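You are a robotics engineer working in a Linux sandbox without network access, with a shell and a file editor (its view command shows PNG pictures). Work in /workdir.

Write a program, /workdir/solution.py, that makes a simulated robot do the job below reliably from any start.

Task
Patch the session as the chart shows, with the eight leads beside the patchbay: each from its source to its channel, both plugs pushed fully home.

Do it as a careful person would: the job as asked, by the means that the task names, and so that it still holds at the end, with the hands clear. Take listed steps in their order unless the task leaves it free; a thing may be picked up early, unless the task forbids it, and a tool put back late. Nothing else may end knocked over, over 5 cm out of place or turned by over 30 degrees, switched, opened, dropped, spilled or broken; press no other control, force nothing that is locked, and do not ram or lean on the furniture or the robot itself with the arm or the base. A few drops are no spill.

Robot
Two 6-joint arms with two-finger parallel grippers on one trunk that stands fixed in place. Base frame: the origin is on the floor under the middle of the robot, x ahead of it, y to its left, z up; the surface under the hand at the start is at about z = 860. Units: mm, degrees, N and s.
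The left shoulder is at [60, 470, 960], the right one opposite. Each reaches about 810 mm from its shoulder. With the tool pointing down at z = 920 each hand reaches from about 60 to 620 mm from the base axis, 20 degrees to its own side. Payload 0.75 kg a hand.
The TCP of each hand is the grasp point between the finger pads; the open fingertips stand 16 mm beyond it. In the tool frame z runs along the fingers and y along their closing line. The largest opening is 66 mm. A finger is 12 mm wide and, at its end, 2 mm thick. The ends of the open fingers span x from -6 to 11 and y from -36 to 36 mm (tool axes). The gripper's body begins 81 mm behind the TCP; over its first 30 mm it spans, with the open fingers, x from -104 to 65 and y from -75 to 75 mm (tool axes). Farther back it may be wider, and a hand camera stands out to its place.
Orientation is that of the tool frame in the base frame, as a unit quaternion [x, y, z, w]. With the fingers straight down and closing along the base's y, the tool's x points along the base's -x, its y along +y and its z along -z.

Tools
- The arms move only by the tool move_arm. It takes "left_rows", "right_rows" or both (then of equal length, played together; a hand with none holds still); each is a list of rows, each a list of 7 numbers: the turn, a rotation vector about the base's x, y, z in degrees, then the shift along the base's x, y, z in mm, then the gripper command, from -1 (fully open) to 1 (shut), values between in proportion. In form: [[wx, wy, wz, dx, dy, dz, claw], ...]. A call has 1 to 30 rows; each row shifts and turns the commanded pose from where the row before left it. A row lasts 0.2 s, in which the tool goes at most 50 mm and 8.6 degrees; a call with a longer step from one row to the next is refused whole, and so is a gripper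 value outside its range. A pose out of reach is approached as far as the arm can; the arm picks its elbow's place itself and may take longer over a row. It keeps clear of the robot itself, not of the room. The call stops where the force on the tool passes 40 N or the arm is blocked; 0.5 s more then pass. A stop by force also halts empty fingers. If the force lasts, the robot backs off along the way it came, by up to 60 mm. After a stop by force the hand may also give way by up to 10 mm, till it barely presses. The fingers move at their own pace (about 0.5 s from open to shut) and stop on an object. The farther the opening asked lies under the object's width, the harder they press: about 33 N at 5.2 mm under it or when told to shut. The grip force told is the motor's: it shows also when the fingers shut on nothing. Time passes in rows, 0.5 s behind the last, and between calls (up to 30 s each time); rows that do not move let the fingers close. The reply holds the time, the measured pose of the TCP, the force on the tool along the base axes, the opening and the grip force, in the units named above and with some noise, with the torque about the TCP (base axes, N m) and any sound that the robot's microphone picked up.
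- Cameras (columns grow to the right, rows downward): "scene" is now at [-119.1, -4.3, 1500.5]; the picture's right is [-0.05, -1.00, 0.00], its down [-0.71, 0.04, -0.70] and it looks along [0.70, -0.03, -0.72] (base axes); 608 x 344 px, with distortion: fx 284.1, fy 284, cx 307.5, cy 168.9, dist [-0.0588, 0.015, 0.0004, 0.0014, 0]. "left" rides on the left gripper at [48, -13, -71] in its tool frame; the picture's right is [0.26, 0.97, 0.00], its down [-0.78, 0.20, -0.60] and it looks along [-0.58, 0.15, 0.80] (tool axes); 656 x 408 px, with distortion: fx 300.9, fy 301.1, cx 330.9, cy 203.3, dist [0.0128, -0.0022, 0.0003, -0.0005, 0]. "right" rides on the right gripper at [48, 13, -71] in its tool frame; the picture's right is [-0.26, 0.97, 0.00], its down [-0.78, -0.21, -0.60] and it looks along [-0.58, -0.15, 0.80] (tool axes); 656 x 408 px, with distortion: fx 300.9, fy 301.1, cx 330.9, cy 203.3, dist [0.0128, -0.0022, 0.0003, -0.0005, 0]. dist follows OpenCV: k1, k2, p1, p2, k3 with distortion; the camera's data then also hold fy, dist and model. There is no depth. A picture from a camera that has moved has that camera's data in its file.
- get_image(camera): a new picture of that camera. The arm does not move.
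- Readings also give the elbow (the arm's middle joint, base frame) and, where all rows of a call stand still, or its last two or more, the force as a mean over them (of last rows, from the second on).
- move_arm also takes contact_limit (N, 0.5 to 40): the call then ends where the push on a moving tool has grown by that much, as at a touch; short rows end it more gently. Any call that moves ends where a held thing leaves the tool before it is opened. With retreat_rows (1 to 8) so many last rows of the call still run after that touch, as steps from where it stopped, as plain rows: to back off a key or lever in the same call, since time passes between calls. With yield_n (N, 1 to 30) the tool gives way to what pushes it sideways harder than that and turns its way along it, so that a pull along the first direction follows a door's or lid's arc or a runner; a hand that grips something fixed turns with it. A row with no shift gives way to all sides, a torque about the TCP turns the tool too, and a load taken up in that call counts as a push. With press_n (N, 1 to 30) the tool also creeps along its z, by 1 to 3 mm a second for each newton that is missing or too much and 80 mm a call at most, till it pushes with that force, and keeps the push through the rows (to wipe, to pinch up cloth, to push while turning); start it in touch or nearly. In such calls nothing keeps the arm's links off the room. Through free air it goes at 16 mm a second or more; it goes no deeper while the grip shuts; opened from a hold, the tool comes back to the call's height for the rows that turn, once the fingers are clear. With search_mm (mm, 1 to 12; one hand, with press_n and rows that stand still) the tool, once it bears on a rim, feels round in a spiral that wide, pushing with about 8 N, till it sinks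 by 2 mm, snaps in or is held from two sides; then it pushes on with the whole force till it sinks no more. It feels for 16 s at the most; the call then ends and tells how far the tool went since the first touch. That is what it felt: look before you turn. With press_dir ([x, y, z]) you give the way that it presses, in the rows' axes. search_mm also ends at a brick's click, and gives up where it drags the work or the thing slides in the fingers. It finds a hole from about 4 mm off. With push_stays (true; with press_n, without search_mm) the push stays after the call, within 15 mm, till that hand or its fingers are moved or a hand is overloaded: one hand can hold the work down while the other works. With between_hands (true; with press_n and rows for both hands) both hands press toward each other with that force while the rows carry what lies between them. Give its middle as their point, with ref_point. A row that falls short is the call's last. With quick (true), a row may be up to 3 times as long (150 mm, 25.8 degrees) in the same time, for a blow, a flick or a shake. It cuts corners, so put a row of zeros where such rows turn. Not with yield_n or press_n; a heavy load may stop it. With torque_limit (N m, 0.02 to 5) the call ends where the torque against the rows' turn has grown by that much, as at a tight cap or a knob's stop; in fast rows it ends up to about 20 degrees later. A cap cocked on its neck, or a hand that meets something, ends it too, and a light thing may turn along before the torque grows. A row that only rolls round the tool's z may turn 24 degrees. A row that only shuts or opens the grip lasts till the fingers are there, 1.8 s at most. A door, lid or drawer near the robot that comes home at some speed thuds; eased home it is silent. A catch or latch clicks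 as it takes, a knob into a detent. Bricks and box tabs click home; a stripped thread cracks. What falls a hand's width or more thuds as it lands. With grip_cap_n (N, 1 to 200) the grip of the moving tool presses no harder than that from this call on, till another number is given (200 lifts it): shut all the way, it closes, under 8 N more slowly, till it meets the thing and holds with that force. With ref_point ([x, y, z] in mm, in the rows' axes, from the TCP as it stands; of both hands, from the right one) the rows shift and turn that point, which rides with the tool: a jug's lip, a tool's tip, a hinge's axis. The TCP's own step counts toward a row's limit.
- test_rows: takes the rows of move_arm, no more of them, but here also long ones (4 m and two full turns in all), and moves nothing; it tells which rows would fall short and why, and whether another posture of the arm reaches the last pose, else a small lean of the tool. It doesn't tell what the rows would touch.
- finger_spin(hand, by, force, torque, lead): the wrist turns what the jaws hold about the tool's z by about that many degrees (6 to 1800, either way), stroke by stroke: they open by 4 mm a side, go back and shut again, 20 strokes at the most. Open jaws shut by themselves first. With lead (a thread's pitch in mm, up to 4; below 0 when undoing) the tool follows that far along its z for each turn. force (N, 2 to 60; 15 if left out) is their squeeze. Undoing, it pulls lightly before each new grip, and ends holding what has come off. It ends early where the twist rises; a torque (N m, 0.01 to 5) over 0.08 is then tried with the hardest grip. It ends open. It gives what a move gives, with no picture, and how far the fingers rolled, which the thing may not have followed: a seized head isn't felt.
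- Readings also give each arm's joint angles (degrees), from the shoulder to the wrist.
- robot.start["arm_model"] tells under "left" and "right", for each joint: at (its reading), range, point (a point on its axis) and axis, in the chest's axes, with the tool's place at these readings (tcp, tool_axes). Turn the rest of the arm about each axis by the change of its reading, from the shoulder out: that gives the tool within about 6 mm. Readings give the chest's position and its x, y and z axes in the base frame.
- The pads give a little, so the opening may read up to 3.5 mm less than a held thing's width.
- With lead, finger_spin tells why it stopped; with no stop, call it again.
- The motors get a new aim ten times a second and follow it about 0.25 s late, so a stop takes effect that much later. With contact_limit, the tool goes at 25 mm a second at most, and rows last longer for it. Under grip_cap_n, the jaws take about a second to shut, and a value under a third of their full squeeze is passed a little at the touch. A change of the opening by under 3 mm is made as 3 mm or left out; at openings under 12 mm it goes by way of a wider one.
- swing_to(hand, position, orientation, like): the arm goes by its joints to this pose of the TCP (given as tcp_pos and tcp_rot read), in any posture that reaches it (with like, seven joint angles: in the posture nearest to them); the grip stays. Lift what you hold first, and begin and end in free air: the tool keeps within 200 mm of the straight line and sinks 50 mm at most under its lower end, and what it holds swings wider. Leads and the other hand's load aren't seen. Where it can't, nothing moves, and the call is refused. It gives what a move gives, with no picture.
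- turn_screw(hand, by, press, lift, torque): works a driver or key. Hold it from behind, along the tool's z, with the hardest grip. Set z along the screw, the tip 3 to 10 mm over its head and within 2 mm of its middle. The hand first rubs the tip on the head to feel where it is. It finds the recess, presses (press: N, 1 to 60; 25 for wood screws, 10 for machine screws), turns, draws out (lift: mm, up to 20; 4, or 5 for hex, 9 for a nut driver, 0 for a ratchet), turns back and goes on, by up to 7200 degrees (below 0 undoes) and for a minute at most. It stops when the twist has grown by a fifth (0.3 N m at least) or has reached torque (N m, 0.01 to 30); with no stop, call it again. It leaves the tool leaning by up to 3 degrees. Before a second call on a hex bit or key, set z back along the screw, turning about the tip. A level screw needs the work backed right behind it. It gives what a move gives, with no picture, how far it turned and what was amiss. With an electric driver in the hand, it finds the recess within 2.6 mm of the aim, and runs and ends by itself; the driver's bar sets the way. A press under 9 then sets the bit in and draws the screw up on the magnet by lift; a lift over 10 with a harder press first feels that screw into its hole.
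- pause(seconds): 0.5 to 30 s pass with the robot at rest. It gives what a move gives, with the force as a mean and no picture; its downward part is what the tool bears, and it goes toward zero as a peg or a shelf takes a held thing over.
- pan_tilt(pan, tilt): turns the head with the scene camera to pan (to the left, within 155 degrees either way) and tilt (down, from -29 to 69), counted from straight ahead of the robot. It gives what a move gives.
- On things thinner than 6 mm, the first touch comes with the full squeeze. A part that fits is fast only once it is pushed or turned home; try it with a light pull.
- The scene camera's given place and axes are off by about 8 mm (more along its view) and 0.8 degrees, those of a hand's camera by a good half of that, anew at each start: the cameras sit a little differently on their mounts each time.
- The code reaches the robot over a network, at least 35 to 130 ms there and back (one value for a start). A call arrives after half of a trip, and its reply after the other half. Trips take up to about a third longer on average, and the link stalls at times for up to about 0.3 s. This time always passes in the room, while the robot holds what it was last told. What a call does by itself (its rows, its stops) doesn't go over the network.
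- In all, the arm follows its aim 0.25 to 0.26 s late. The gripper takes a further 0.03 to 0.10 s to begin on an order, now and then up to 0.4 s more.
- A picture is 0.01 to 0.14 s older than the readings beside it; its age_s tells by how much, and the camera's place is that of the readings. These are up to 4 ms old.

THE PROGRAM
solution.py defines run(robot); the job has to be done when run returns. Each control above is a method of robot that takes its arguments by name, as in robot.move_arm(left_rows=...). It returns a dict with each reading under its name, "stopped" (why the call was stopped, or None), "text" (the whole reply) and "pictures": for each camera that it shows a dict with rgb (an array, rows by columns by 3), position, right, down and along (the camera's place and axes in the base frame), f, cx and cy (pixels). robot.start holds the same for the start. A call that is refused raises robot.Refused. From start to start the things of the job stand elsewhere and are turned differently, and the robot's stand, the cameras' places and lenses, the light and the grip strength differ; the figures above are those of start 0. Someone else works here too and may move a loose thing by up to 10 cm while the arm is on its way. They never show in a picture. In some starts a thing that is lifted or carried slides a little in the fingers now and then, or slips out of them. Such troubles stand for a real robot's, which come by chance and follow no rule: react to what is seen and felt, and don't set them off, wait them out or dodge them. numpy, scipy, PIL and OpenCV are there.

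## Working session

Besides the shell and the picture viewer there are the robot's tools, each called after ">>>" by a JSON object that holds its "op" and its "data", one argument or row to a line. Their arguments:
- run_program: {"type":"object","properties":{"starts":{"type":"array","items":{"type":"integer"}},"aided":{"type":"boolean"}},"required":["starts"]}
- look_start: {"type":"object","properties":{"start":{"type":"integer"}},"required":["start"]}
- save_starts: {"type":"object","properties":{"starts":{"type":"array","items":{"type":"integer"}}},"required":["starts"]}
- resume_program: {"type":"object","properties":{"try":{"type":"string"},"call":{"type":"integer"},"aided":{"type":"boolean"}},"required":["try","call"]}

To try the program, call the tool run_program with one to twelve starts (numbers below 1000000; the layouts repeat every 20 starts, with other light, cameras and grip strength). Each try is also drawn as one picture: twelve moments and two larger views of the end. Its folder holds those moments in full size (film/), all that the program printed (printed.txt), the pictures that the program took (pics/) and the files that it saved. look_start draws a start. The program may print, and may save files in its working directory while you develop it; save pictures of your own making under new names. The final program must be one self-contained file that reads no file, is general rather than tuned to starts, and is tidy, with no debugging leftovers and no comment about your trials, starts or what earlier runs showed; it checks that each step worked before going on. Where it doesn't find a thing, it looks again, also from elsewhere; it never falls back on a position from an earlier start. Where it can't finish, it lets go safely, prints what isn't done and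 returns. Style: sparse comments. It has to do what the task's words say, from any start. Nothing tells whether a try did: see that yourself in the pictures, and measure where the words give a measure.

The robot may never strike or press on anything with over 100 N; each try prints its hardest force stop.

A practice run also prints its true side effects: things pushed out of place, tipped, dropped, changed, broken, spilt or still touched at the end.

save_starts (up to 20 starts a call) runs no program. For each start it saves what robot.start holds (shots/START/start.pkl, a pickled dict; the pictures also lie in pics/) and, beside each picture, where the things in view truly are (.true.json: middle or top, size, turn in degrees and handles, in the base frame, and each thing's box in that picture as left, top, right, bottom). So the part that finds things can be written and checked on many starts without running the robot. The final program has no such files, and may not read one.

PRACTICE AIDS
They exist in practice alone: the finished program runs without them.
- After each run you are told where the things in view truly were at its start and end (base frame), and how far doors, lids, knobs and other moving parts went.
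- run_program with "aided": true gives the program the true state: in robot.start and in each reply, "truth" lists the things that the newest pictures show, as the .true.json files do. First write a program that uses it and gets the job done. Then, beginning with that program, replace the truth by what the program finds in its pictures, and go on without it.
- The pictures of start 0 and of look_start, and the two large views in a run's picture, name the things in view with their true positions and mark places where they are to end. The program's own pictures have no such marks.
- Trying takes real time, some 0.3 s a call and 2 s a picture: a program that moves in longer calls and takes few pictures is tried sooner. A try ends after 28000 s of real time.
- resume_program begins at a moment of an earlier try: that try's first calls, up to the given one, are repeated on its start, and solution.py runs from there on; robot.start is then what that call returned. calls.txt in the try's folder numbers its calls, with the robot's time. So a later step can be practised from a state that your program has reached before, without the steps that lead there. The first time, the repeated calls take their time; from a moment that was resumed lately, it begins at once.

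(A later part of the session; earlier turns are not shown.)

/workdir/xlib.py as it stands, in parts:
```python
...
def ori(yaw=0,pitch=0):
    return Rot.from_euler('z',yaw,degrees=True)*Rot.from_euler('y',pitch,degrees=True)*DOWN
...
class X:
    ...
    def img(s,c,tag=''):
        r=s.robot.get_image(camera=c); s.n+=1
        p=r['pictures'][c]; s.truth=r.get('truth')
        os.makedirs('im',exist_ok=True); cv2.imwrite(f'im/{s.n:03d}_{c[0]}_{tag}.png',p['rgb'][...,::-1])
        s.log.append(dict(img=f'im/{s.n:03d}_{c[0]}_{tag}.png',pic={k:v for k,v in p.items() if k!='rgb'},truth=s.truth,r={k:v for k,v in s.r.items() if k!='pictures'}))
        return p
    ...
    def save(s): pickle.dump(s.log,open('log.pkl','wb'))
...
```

```bash
cd /workdir; cut -c1-200 runs/006_start0/printed.txt | grep -v "stops so far': '1, the hardest at 40 N'}"
```

```text
1 left at [ 364.7  106.  1006.9] err [-0.3  2.  -3.1] [ 1.3  0.3 -0.2] F [-4.7, 9.9, -3.1] gap 35.6 0.0 t 65.3 None
[array([371.6, 104.2, 937. ]), array([374.8, 199.2, 937. ]), array([8525.1, 1801.1,  937. ])]
3 left at [369.4  99.1 955.1] err [-2.5 -3.1  3. ] [ 0.8 -0.3 -0.2] F [0.4, -1.2, 3.1] gap 35.6 0.2 t 66.8 None
5 left at [367.5  98.7 953.1] err [-4.4 -3.5  1. ] [ 0.9 -0.1 -0.4] F [-1.5, 1.3, 3.4] gap 0.0 25.4 t 67.8 None
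   held [383.0, 103.0, 923.0] 1 -30.0 [887.0, 959.0]
7 left at [368.7  97.7 926.2] err [ -3.2  -4.5 -25.9] [ 0.1 -1.1 -0.7] F [-5.4, 2.3, 20.6] gap 0.0 25.7 t 70.0 None
   TEXT ['clock: 70.0', "left joints allow a turn about the tool's z of: [240.0, -100.0]", 'stops so far: 1, the hardest at 40 N']
[-1.61, -0.1, 9.37] [0.38, 0.34, -0.04]
   held [383.0, 103.0, 923.0] 1 -30.0 [887.0, 959.0]
9 left at [368.9  97.6 926.1] err [ 0.2 -0.1 -0.1] [-0.4 -0.5  0. ] F [-10.3, 9.6, 26.5] gap 0.0 26.0 t 72.3 None
[-8.17, 5.99, 26.52] [0.21, 0.04, -0.02]
   held [383.0, 103.0, 923.0] 1 -29.0 [887.0, 959.0]
11 left at [368.8  97.6 926.1] err [-0.1  0.  -4. ] [0. 0. 0.] F [-8.8, 9.8, 22.5] gap 0.0 25.3 t 73.1 None
   held [383.0, 103.0, 923.0] 1 -29.0 [887.0, 959.0]
13 left at [368.7  97.6 926.2] err [-0.2  0.  -7.9] [0.1 0.1 0.1] F [-10.9, 11.0, 16.5] gap 0.0 26.1 t 74.0 None
   held [383.0, 103.0, 923.0] 1 -29.0 [887.0, 959.0]
15 left at [368.6  97.5 926.2] err [ -0.3  -0.1 -11.9] [0.3 0.2 0.2] F [-7.3, 8.6, 12.5] gap 0.0 25.8 t 74.8 None
   held [383.0, 103.0, 923.0] 1 -29.0 [887.0, 959.0]
17 left at [368.5  97.5 926.3] err [ -0.4  -0.1 -15.8] [0.6 0.5 0.1] F [-5.4, 6.3, 8.9] gap 0.0 25.7 t 75.7 None
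   held [383.0, 103.0, 923.0] 1 -29.0 [887.0, 959.0]
19 left at [368.3  97.5 926.3] err [ -0.6  -0.1 -19.8] [0.7 0.7 0.2] F [-3.4, 5.4, 3.5] gap 0.0 25.5 t 76.5 None
   held [383.0, 103.0, 923.0] 1 -29.0 [887.0, 959.0]
21 left at [366.8  99.2 926.5] err [ -2.1   1.6 -23.6] [1.1 1.3 0.2] F [-5.2, 5.3, 1.5] gap 0.0 26.1 t 77.4 None
   TEXT ['clock: 77.4', "left joints allow a turn about the tool's z of: [240.0, -110.0]", 'stops so far: 1, the hardest at 40 N']
   held [383.0, 103.0, 923.0] 1 -29.0 [887.0, 959.0]
23 left at [365.4 100.8 926.3] err [-1.4  1.6 -4.2] [0.6 0.4 0.1] F [-6.8, 8.4, -1.8] gap 0.0 26.1 t 78.2 None
   held [383.0, 103.0, 923.0] 1 -29.0 [887.0, 959.0]
25 left at [365.2 101.5 927.9] err [-1.6  2.3 -6.6] [0.8 0.7 0.3] F [-6.4, 7.1, -2.0] gap 0.0 26.0 t 79.1 None
   held [383.0, 103.0, 923.0] 1 -29.0 [887.0, 959.0]
27 left at [365.4 100.9 930.5] err [-1.4  1.7 -8. ] [1.  0.8 0.2] F [-4.4, 3.9, -3.1] gap 0.0 25.8 t 79.9 None
   held [383.0, 103.0, 923.0] 1 -29.0 [887.0, 959.0]
29 left at [365.3 101.6 931.5] err [ -1.5   2.4 -11. ] [1.2 0.9 0.3] F [-4.0, 2.8, -4.1] gap 0.0 25.4 t 80.8 None
   held [383.0, 103.0, 923.0] 1 -29.0 [887.0, 959.0]
31 left at [366.3 100.3 932. ] err [-0.5  1.1 -6.5] [0.8 0.8 0.1] F [0.4, -1.1, -0.2] gap 0.0 26.1 t 81.6 None
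   held [383.0, 103.0, 923.0] 1 -29.0 [887.0, 959.0]
33 left at [367.   98.8 931.9] err [ 0.2 -0.4 -2.6] [ 0.5  0.6 -0. ] F [1.2, -3.3, 2.5] gap 0.0 25.7 t 82.4 None
   held [383.0, 103.0, 923.0] 1 -29.0 [887.0, 959.0]
35 left at [367.2  98.1 931.2] err [ 0.4 -1.1  0.7] [ 0.2  0.4 -0.2] F [0.7, -1.7, 4.6] gap 0.0 25.8 t 83.3 None
   held [383.0, 103.0, 923.0] 1 -29.0 [887.0, 959.0]
37 left at [367.   98.7 927.9] err [ 0.2 -0.5  1.4] [ 0.   0.2 -0.1] F [0.7, -0.8, 3.5] gap 0.0 25.8 t 84.1 None
   held [383.0, 103.0, 923.0] 1 -29.0 [887.0, 959.0]
39 left at [367.9  98.4 926.1] err [ 1.1 -0.8  3.6] [ 0.   0.1 -0.1] F [0.6, -3.6, 9.4] gap 0.0 26.3 t 84.9 None
   held [383.0, 103.0, 923.0] 1 -29.0 [887.0, 959.0]
41 left at [368.3  98.  926.3] err [ 1.5 -1.2  7.8] [-0.2 -0.1 -0.2] F [-1.1, -2.2, 14.2] gap 0.0 25.7 t 85.8 None
   held [383.0, 103.0, 923.0] 1 -29.0 [887.0, 959.0]
43 left at [368.3  98.1 926.3] err [ 1.5 -1.1 11.8] [-0.3 -0.4 -0.1] F [-1.6, -0.1, 16.5] gap 0.0 25.7 t 86.6 None
   held [383.0, 103.0, 923.0] 1 -29.0 [887.0, 959.0]
45 left at [368.4  98.1 926.3] err [ 1.6 -1.1 15.8] [-0.6 -0.6 -0.1] F [-5.1, 2.7, 20.1] gap 0.0 25.7 t 87.6 None
   held [383.0, 103.0, 923.0] 1 -29.0 [887.0, 959.0]
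47 left at [368.6  98.  926.2] err [ 1.8 -1.2 19.7] [-0.7 -0.8 -0.1] F [-6.0, 3.6, 25.2] gap 0.0 26.2 t 88.4 None
   held [383.0, 103.0, 923.0] 1 -29.0 [887.0, 959.0]
49 left at [368.7  97.9 926.1] err [ 1.9 -1.3 23.6] [-0.8 -1.  -0. ] F [-7.6, 5.3, 29.5] gap 0.0 25.6 t 89.3 None
   TEXT ['clock: 89.3', "left joints allow a turn about the tool's z of: [240.0, -100.0]", 'stops so far: 1, the hardest at 40 N']
   held [383.0, 103.0, 923.0] 1 -29.0 [887.0, 959.0]
51 left at [369.1  97.7 926.2] err [ 0.4 -0.2  4.1] [-0.1 -0.2 -0. ] F [-9.5, 6.8, 34.0] gap 0.0 25.9 t 90.1 None
   held [383.0, 103.0, 923.0] 1 -29.0 [887.0, 959.0]
53 left at [367.3  95.8 926.4] err [-1.4 -2.1  8.3] [-0.3 -0.6 -0.3] F [0.1, 0.1, 0.1] gap 0.0 0.0 t 91.3 stopped in row 1 (left hand): the force on the tool passed its limit at 44 N (the readings are
    {'stopped in row 1 (left hand)': 'the force on the tool passed its limit at 44 N (the readings are from after the stop); the commanded pose is now the measured one'}
   TEXT ['clock: 91.3', "left joints allow a turn about the tool's z of: [240.0, -100.0]", 'stops so far: 2, the hardest at 44 N', 'stopped in row 1 (left hand): the force on the tool passed its limit
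   held [383.0, 103.0, 923.0] 1 -30.0 [887.0, 959.0]
```

```bash
cd /workdir; mkdir -p src; cat > src/p0_head.py <<'E'
"""Patches eight leads into a desk patchbay as its chart shows."""
import cv2
import numpy as np
from scipy.optimize import least_squares
from scipy.spatial.transform import Rotation

UP = np.array([0.0, 0.0, 1.0])


def unit(v):
    return np.asarray(v, float) / np.linalg.norm(v)


def turn(vector):
    return Rotation.from_rotvec(vector).as_matrix()


def turn_of(matrix):
    return Rotation.from_matrix(matrix).as_rotvec()


def about_z(degrees):
    return turn(UP * np.radians(degrees))


def heading(v):
    return float(np.degrees(np.arctan2(v[1], v[0])))


def wrap(degrees):
    return (degrees + 180.0) % 360.0 - 180.0


class View:
    """A picture with the place and axes of its camera in some frame."""

    def __init__(self, picture, place=None, axes=None):
        self.picture = picture
        self.rgb = picture["rgb"]
        self.place = np.array(picture["position"] if place is None else place, float)
        given = np.array([picture["right"], picture["down"], picture["along"]], float).T
        self.axes = Rotation.from_matrix(given).as_matrix() if axes is None else axes
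        self.focal = np.array([picture["f"], picture.get("fy", picture["f"])])
        self.centre = np.array([picture["cx"], picture["cy"]])
        self.dist = np.array(picture.get("dist", np.zeros(5)), float)

    def at(self, place, axes):
        return View(self.picture, place, axes)

    def within(self, origin, axes):
        return self.at(axes.T @ (self.place - origin), axes.T @ self.axes)

    def project(self, points):
        q = (np.asarray(points, float) - self.place) @ self.axes
        depth = np.maximum(q[..., 2], 1.0)
        x, y = q[..., 0] / depth, q[..., 1] / depth
        r2 = np.minimum(x * x + y * y, 3.0)
        k1, k2, p1, p2, k3 = self.dist
        gain = 1 + r2 * (k1 + r2 * (k2 + r2 * k3))
        u = x * gain + 2 * p1 * x * y + p2 * (r2 + 2 * x * x)
        v = y * gain + 2 * p2 * x * y + p1 * (r2 + 2 * y * y)
        return np.stack([u, v], -1) * self.focal + self.centre

    def ray(self, pixel):
        matrix = np.array([[self.focal[0], 0, self.centre[0]], [0, self.focal[1], self.centre[1]], [0, 0, 1]])
        x, y = cv2.undistortPoints(np.array(pixel, float).reshape(1, 1, 2), matrix, self.dist).ravel()
        return unit(self.axes @ [x, y, 1.0])

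    def shows(self, pixels, margin=1):
        rows, columns = self.rgb.shape[:2]
        return np.all((pixels >= margin) & (pixels <= np.array([columns, rows]) - 1 - margin), -1)

    def sample(self, image, points):
        """Values of the image at a 2-D array of points, and which of them are in view."""
        pixels = self.project(points).astype(np.float32)
        values = cv2.remap(image, pixels[..., 0], pixels[..., 1], cv2.INTER_LINEAR, borderMode=cv2.BORDER_REPLICATE)
        return values, self.shows(pixels)

    def grey(self):
        return self.rgb.astype(np.float32).mean(2)


def grid(origin, first, second, half_first, half_second, step):
    a = np.arange(-round(half_first / step), round(half_first / step) + 1) * step
    b = np.arange(-round(half_second / step), round(half_second / step) + 1) * step
    return np.asarray(origin, float) + a[:, None, None] * np.asarray(first) + b[None, :, None] * np.asarray(second)


def peak(score):
    """Row and column of the highest value, to a fraction of a cell."""
    i, j = np.unravel_index(np.argmax(score), score.shape)
    place = [float(i), float(j)]
    for axis, (line, k) in enumerate(((score[:, j], i), (score[i], j))):
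        if 0 < k < len(line) - 1:
            place[axis] += 0.5 * (line[k - 1] - line[k + 1]) / min(line[k - 1] - 2 * line[k] + line[k + 1], -1e-6)
    return np.array(place), float(score[i, j])

E
cat > src/p1_bay.py <<'E'

# The patchbay, in its own frame: origin amid the jacks on the panel, x to the back, y to the left.
PITCH, ROW, BAY_HALF, BAY_HEIGHT = 38.0, 30.0, np.array([70.0, 175.0]), 50.0
LABEL_ROWS, LABEL_HALF, NUT_TOP = ((45.5, 63.0), (-64.5, -44.5)), 18.0, 1.0
EX, EY = np.array([1.0, 0.0, 0.0]), np.array([0.0, 1.0, 0.0])


def jack(row, number):
    return np.array([ROW if row == "source" else -ROW, (4.5 - number) * PITCH, NUT_TOP])


def panel_drawing(points, soft):
    """Brightness of the panel at these points, with edges blurred over `soft` mm."""
    x, y = points[..., 0], points[..., 1]

    def inside(depth):
        return np.clip(0.5 + depth / soft, 0, 1)

    across = (y + 4 * PITCH) % PITCH - PITCH / 2
    in_row = inside(4 * PITCH - np.abs(y))
    label = sum(inside(x - low) * inside(high - x) for low, high in LABEL_ROWS) * inside(LABEL_HALF - np.abs(across))
    along = np.abs(x) - ROW
    hexagon = np.maximum(np.abs(across), 0.5 * np.abs(across) + 0.866 * np.abs(along))
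    nut = inside(7.0 - hexagon) * inside(np.hypot(along, across) - 3.8)
    return ((label + 0.6 * nut) * in_row).astype(np.float32)


def panel_marks():
    """Points of the panel that can be matched, each with the half size of its patch."""
    marks = [(jack(row, n), 9.5, 9.5) for row in ("source", "channel") for n in range(1, 9)]
    for low, high in LABEL_ROWS:
        for k in range(-4, 5):
            marks += [(np.array([x, k * PITCH, 0.0]), 4.0, 5.0) for x in (low, high)]
    return marks


def find_bay(view, height):
    """Origin and heading of the patchbay in a distant view, with the quality of the match."""
    step, best = 3.0, (None, 0.0, -1.0)
    drawing = panel_drawing(grid([0, 0, 0], EX, EY, 69, 165, step), 6.0)
    middle = np.array([380.0, 0.0, height])
    for yaw in range(-20, 21, 2):
        axes = about_z(yaw)
        image, _ = view.sample(view.rgb.min(2).astype(np.float32), grid(middle, axes[:, 0], axes[:, 1], 300, 540, step))
        score = cv2.matchTemplate(image, drawing, cv2.TM_CCOEFF_NORMED)
        place, quality = peak(score)
        if quality > best[2]:
            offset = (place - (np.array(score.shape) - 1) / 2) * step
            best = (middle + axes[:, :2] @ offset, float(yaw), quality)
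    return best


def match_marks(view, grey, reach, step):
    """Correlation map of each mark that the view shows, over shifts of up to `reach` mm."""
    maps = []
    for point, half_x, half_y in panel_marks():
        sight = point - view.place
        distance = np.linalg.norm(sight)
        corners = point + np.array([[a * half_x, b * half_y, 0] for a in (-1, 1) for b in (-1, 1)])
        if not view.shows(view.project(corners)).all() or -sight[2] < 0.25 * distance:
            continue
        soft = max(2 * step, 2.0 * distance / view.focal[0])
        patch = panel_drawing(grid(point, EX, EY, half_x, half_y, step), soft)
        cells = (np.array(patch.shape) - 1) // 2 + round(reach / step)
        image, _ = view.sample(grey, grid(point, EX, EY, cells[0] * step, cells[1] * step, step))
        contrast = cv2.matchTemplate(image, patch - patch.mean(), cv2.TM_CCORR) / (patch.var() * patch.size)
        maps.append((point, cv2.matchTemplate(image, patch, cv2.TM_CCOEFF_NORMED) * np.clip(contrast / 25, 0, 1)))
    return maps


def fit_view(view, prior, points, pixels, slack):
    """The view moved so that the points fall on their pixels; `slack` bounds it to the prior in mm and degrees."""
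    def moved(x):
        return view.at(view.place + x[:3], turn(x[3:] / 100) @ view.axes)

    def errors(x):
        trial = moved(x)
        miss = (trial.project(points) - pixels) / 0.7
        size = np.linalg.norm(miss, axis=1, keepdims=True) + 1e-9
        miss *= np.sqrt(4 * np.log1p(size ** 2 / 4)) / size
        return np.r_[miss.ravel(), (trial.place - prior.place) / slack[0],
                     np.degrees(turn_of(trial.axes @ prior.axes.T)) / slack[1]]

    result = least_squares(errors, np.zeros(6), max_nfev=30)
    fitted = moved(result.x)
    good = np.linalg.norm(fitted.project(points) - pixels, axis=1) < 2.0
    return fitted, good, np.linalg.inv(result.jac.T @ result.jac)


def register(prior, reach=16.0, slack=(8.0, 3.0)):
    """Corrects a view in the patchbay's frame by the panel's marks. Returns it, their count and its covariance."""
    grey, view = prior.grey(), prior
    maps = match_marks(view, grey, reach, 1.0)
    if len(maps) < 4:
        return None
    votes = sum(cv2.dilate(np.clip(m, 0, 1) ** 3, np.ones((3, 3))) for _, m in maps)
    shift = peak(cv2.GaussianBlur(votes, (0, 0), 1.5))[0] - round(reach)
    view = view.at(view.place - np.r_[shift, 0], view.axes)
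    for span, step in ((7.0, 0.5), (3.0, 0.5), (1.5, 0.25)):
        points, pixels = [], []
        for point, score in match_marks(view, grey, span, step):
            place, quality = peak(score)
            offset = place * step - span
            if quality > 0.68 and np.abs(offset).max() < span - step:
                points.append(point)
                pixels.append(view.project(point + np.r_[offset, 0]))
        if len(points) < 4:
            return None
        view, good, covariance = fit_view(view, prior, np.array(points), np.array(pixels), slack)
    view.marks = (np.array(points), np.array(pixels), good)
    return (view, int(good.sum()), covariance) if good.sum() >= 4 else None

E
cat > dev.py <<'E'
import glob, json, pickle, time, sys
exec(''.join(open(f).read() for f in sorted(glob.glob('/workdir/src/p*.py'))))
np.set_printoptions(precision=2, suppress=True, linewidth=200)
def load(png):
    j=json.load(open(png[:-4]+'.json')); j['rgb']=cv2.imread(png)[...,::-1].copy(); return j
def start(s): return pickle.load(open(f'/workdir/shots/{s}/start.pkl','rb'))
def logpics(run):
    out=[]
    for e in pickle.load(open(f'/workdir/runs/{run}/log.pkl','rb')):
        if 'img' in e:
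            e['pic']['rgb']=cv2.imread(f'/workdir/runs/{run}/'+e['img'])[...,::-1].copy(); out.append(e)
    return out
def tile(ims,cols,path='v/a.png'):
    H=max(i.shape[0] for i in ims); W=max(i.shape[1] for i in ims)
    ims=[np.pad(i,((0,H-i.shape[0]),(0,W-i.shape[1]),(0,0))) for i in ims]
    while len(ims)%cols: ims.append(ims[0]*0)
    cv2.imwrite(path,np.vstack([np.hstack(ims[i:i+cols]) for i in range(0,len(ims),cols)])[...,::-1])
def dot(im,u,c=(0,255,0),r=2): cv2.circle(im,(int(round(u[0]*16)),int(round(u[1]*16))),int(r*16),c,1,cv2.LINE_AA,4)
E
cat > t1.py <<'E'
from dev import *
O=np.array([351,47,909.]); ims=[]; allm=[]
pics=[(f,load(f)) for f in sorted(glob.glob('runs/003_start0/pics/0*_left.png'))[:7]]+[(e['img'],e['pic']) for e in logpics('005_start0') if '_s_' not in e['img']]
for f,p in pics:
    v=View(p).within(O,np.eye(3)); t=time.time(); r=register(v)
    if r is None: print(f,'none'); continue
    w,n,c=r; print(f[-20:],n,len(w.marks[0]),w.place-v.place,np.degrees(turn_of(w.axes@v.axes.T)),np.sqrt(np.diag(c))[:3],round(time.time()-t,2))
    allm.append(w)
# refine model
def build(x,P):
    Q=P.copy(); isj=P[:,2]>0.5; Q[isj,2]=x[0]
    for k,v in enumerate([45.5,63,-64.5,-44.5]): Q[np.abs(P[:,0]-v)<.1,0]=x[1+k]
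    Q[isj,0]=np.sign(P[isj,0])*x[5]
    return Q
def res(x):
    r=[]
    for i,w in enumerate(allm):
        d=x[6+6*i:12+6*i]; P,U,g=w.marks
        r.append((w.at(w.place+d[:3],turn(d[3:]/100)@w.axes).project(build(x,P))-U)[g].ravel())
    return np.concatenate(r+[[x[1]+x[2]+x[3]+x[4]+0.5]*0])
s=least_squares(res,np.r_[1,45.5,63,-64.5,-44.5,30,np.zeros(6*len(allm))],loss='soft_l1',f_scale=0.5); print(s.x[:6],np.sqrt((s.fun**2).mean()),np.sqrt((res(np.r_[1,45.5,63,-64.5,-44.5,30,np.zeros(6*len(allm))])**2).mean()))
for s in range(20):
    d=start(s); t=time.time(); print(s,find_bay(View(d['pictures']['scene']),910),round(time.time()-t,2))
E
python3 t1.py
```

```text
t0/pics/000_left.png 32 32 [3.39 7.76 1.12] [ 0.29 -0.89  0.37] [1.37 1.11 0.84] 0.2
t0/pics/006_left.png 37 37 [-1.2   0.05 -1.27] [ 2.23 -0.61  0.37] [1.14 0.64 0.22] 0.19
t0/pics/008_left.png 33 33 [-0.9   1.69 -0.09] [ 1.49 -0.63  0.05] [0.55 0.47 0.26] 0.16
t0/pics/011_left.png 23 23 [4.08 7.34 1.07] [ 0.17 -0.74 -0.16] [0.58 0.94 0.51] 0.14
t0/pics/013_left.png 34 34 [-6.29  6.33  2.11] [ 0.02 -0.83  0.37] [0.43 0.43 0.4 ] 0.18
t0/pics/016_left.png 28 28 [-1.48  6.12  3.72] [-1.54 -0.74 -0.5 ] [0.3  0.37 0.36] 0.16
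t0/pics/018_left.png 20 20 [9.65 2.64 1.2 ] [ 0.94 -0.25 -0.25] [0.82 0.38 0.81] 0.17
im/005_l_far.png 19 19 [0.94 2.46 2.33] [-0.68  2.71 -2.62] [1.   0.32 0.89] 0.12
im/007_l_near.png 14 14 [0.11 1.1  3.68] [-0.75  3.6  -2.74] [1.04 0.34 0.95] 0.1
im/009_l_near.png 14 14 [0.34 0.73 4.11] [-0.72  3.89 -2.63] [0.91 0.33 0.92] 0.1
im/011_l_near.png 10 10 [-2.47  1.04  1.35] [-0.73  1.95 -2.69] [1.82 0.37 1.75] 0.1
im/012_r_near.png 49 49 [-19.8  12.2  -1.5] [ 0.49  0.42 -1.98] [0.53 0.3  0.59] 0.16
im/014_l_in.png 5 5 [-1.05  0.07  3.6 ] [-1.78  4.07 -3.18] [0.69 0.5  0.68] 0.08
im/015_r_in.png 40 40 [-20.23  12.24  -1.67] [ 0.48  0.41 -1.95] [0.57 0.34 0.67] 0.16
im/017_l_in.png none
im/019_l_in.png none
im/021_l_in.png none
im/022_r_in.png 39 39 [-20.37  12.56  -1.44] [ 0.42  0.39 -1.97] [0.57 0.35 0.68] 0.17
im/024_l_open.png none
im/026_l_off.png 10 10 [1.05 1.57 2.42] [-1.38  3.62 -3.12] [2.53 1.98 2.68] 0.07
im/029_r_.png 46 46 [-20.14  12.26  -1.58] [ 0.47  0.43 -1.95] [0.55 0.31 0.61] 0.18
[  0.29  45.83  63.17 -64.56 -44.76  30.01] 0.17801206928205407 0.30434254250950643
0 (array([371.4 ,  37.93, 910.  ]), 4.0, 0.7314035892486572) 0.29
1 (array([315.33, -31.07, 910.  ]), -4.0, 0.7172382473945618) 0.29
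2 (array([305.58,  72.02, 910.  ]), -2.0, 0.8097502589225769) 0.29
3 (array([378.54,  47.43, 910.  ]), -2.0, 0.6587865352630615) 0.29
4 (array([309.23,  44.21, 910.  ]), -2.0, 0.8182990550994873) 0.29
5 (array([ 411.77, -118.97,  910.  ]), -2.0, 0.7523494362831116) 0.31
6 (array([375.12, -90.36, 910.  ]), 4.0, 0.810990035533905) 0.3
7 (array([ 320.13, -148.04,  910.  ]), -2.0, 0.7517150044441223) 0.26
8 (array([457.46,  35.64, 910.  ]), 0.0, 0.7612857818603516) 0.25
9 (array([413.28, -87.77, 910.  ]), -6.0, 0.803105354309082) 0.29
10 (array([377.72,  23.73, 910.  ]), 2.0, 0.8082675337791443) 0.31
11 (array([317.08,  63.84, 910.  ]), 0.0, 0.7527488470077515) 0.29
12 (array([297.08, -21.87, 910.  ]), -2.0, 0.7418243288993835) 0.29
13 (array([ 366.43, -100.99,  910.  ]), -2.0, 0.833495557308197) 0.29
14 (array([281.05,  59.76, 910.  ]), 4.0, 0.7074384689331055) 0.29
15 (array([310.51, -37.3 , 910.  ]), 0.0, 0.7370485067367554) 0.29
16 (array([360.81,  17.52, 910.  ]), 0.0, 0.8017460703849792) 0.31
17 (array([395. , -60.5, 910. ]), -2.0, 0.7586390376091003) 0.3
18 (array([ 305.53, -127.1 ,  910.  ]), -4.0, 0.8175013065338135) 0.29
19 (array([ 378.02, -112.76,  910.  ]), -4.0, 0.7377882599830627) 0.29
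```

```bash
cd /workdir; sed -i 's/LABEL_ROWS, LABEL_HALF, NUT_TOP = .*/LABEL_ROWS, LABEL_HALF, NUT_TOP = ((45.85, 63.15), (-64.55, -44.75)), 18.0, 0.3/' src/p1_bay.py
cat > e.py <<'E'
def run(robot):
    x=X(robot); L='left'; R='right'
    try:
        def both(pl,Rl,pr,Rr):
            rows={}
            n=12
            for h,p,Q in ((L,pl,Rl),(R,pr,Rr)):
                p0,R0=x.cmd[h]; d=np.array(p,float)-p0; w=(Q*R0.inv()).as_rotvec(degrees=True)
                rows[h+'_rows']=[[*map(float,w/n),*map(float,d/n),-1]]*n; x.cmd[h]=(np.array(p,float),Q)
            x.r=robot.move_arm(**rows)
        o,yaw,q=find_bay(View(robot.start['pictures']['scene']),910)
        both([300,480,1100],ori(0,0),[300,-480,1100],ori(0,0))
        x.img('scene','all')
        both(o+[40,370,190],ori(0,20),o+[40,-370,190],ori(0,20))
        x.img(L,'side'); x.img(R,'side')
        both(o+[0,270,90],ori(0,30),o+[0,-270,90],ori(0,30))
        x.img(L,'in'); x.img(R,'in')
        both(o+[0,440,90],ori(0,30),o+[0,-420,90],ori(0,30))
        x.img(L,'out'); x.img(R,'out')
    finally: x.save()
E
cat src/p*.py xlib.py e.py > solution.py
```

```text
(no output)
```

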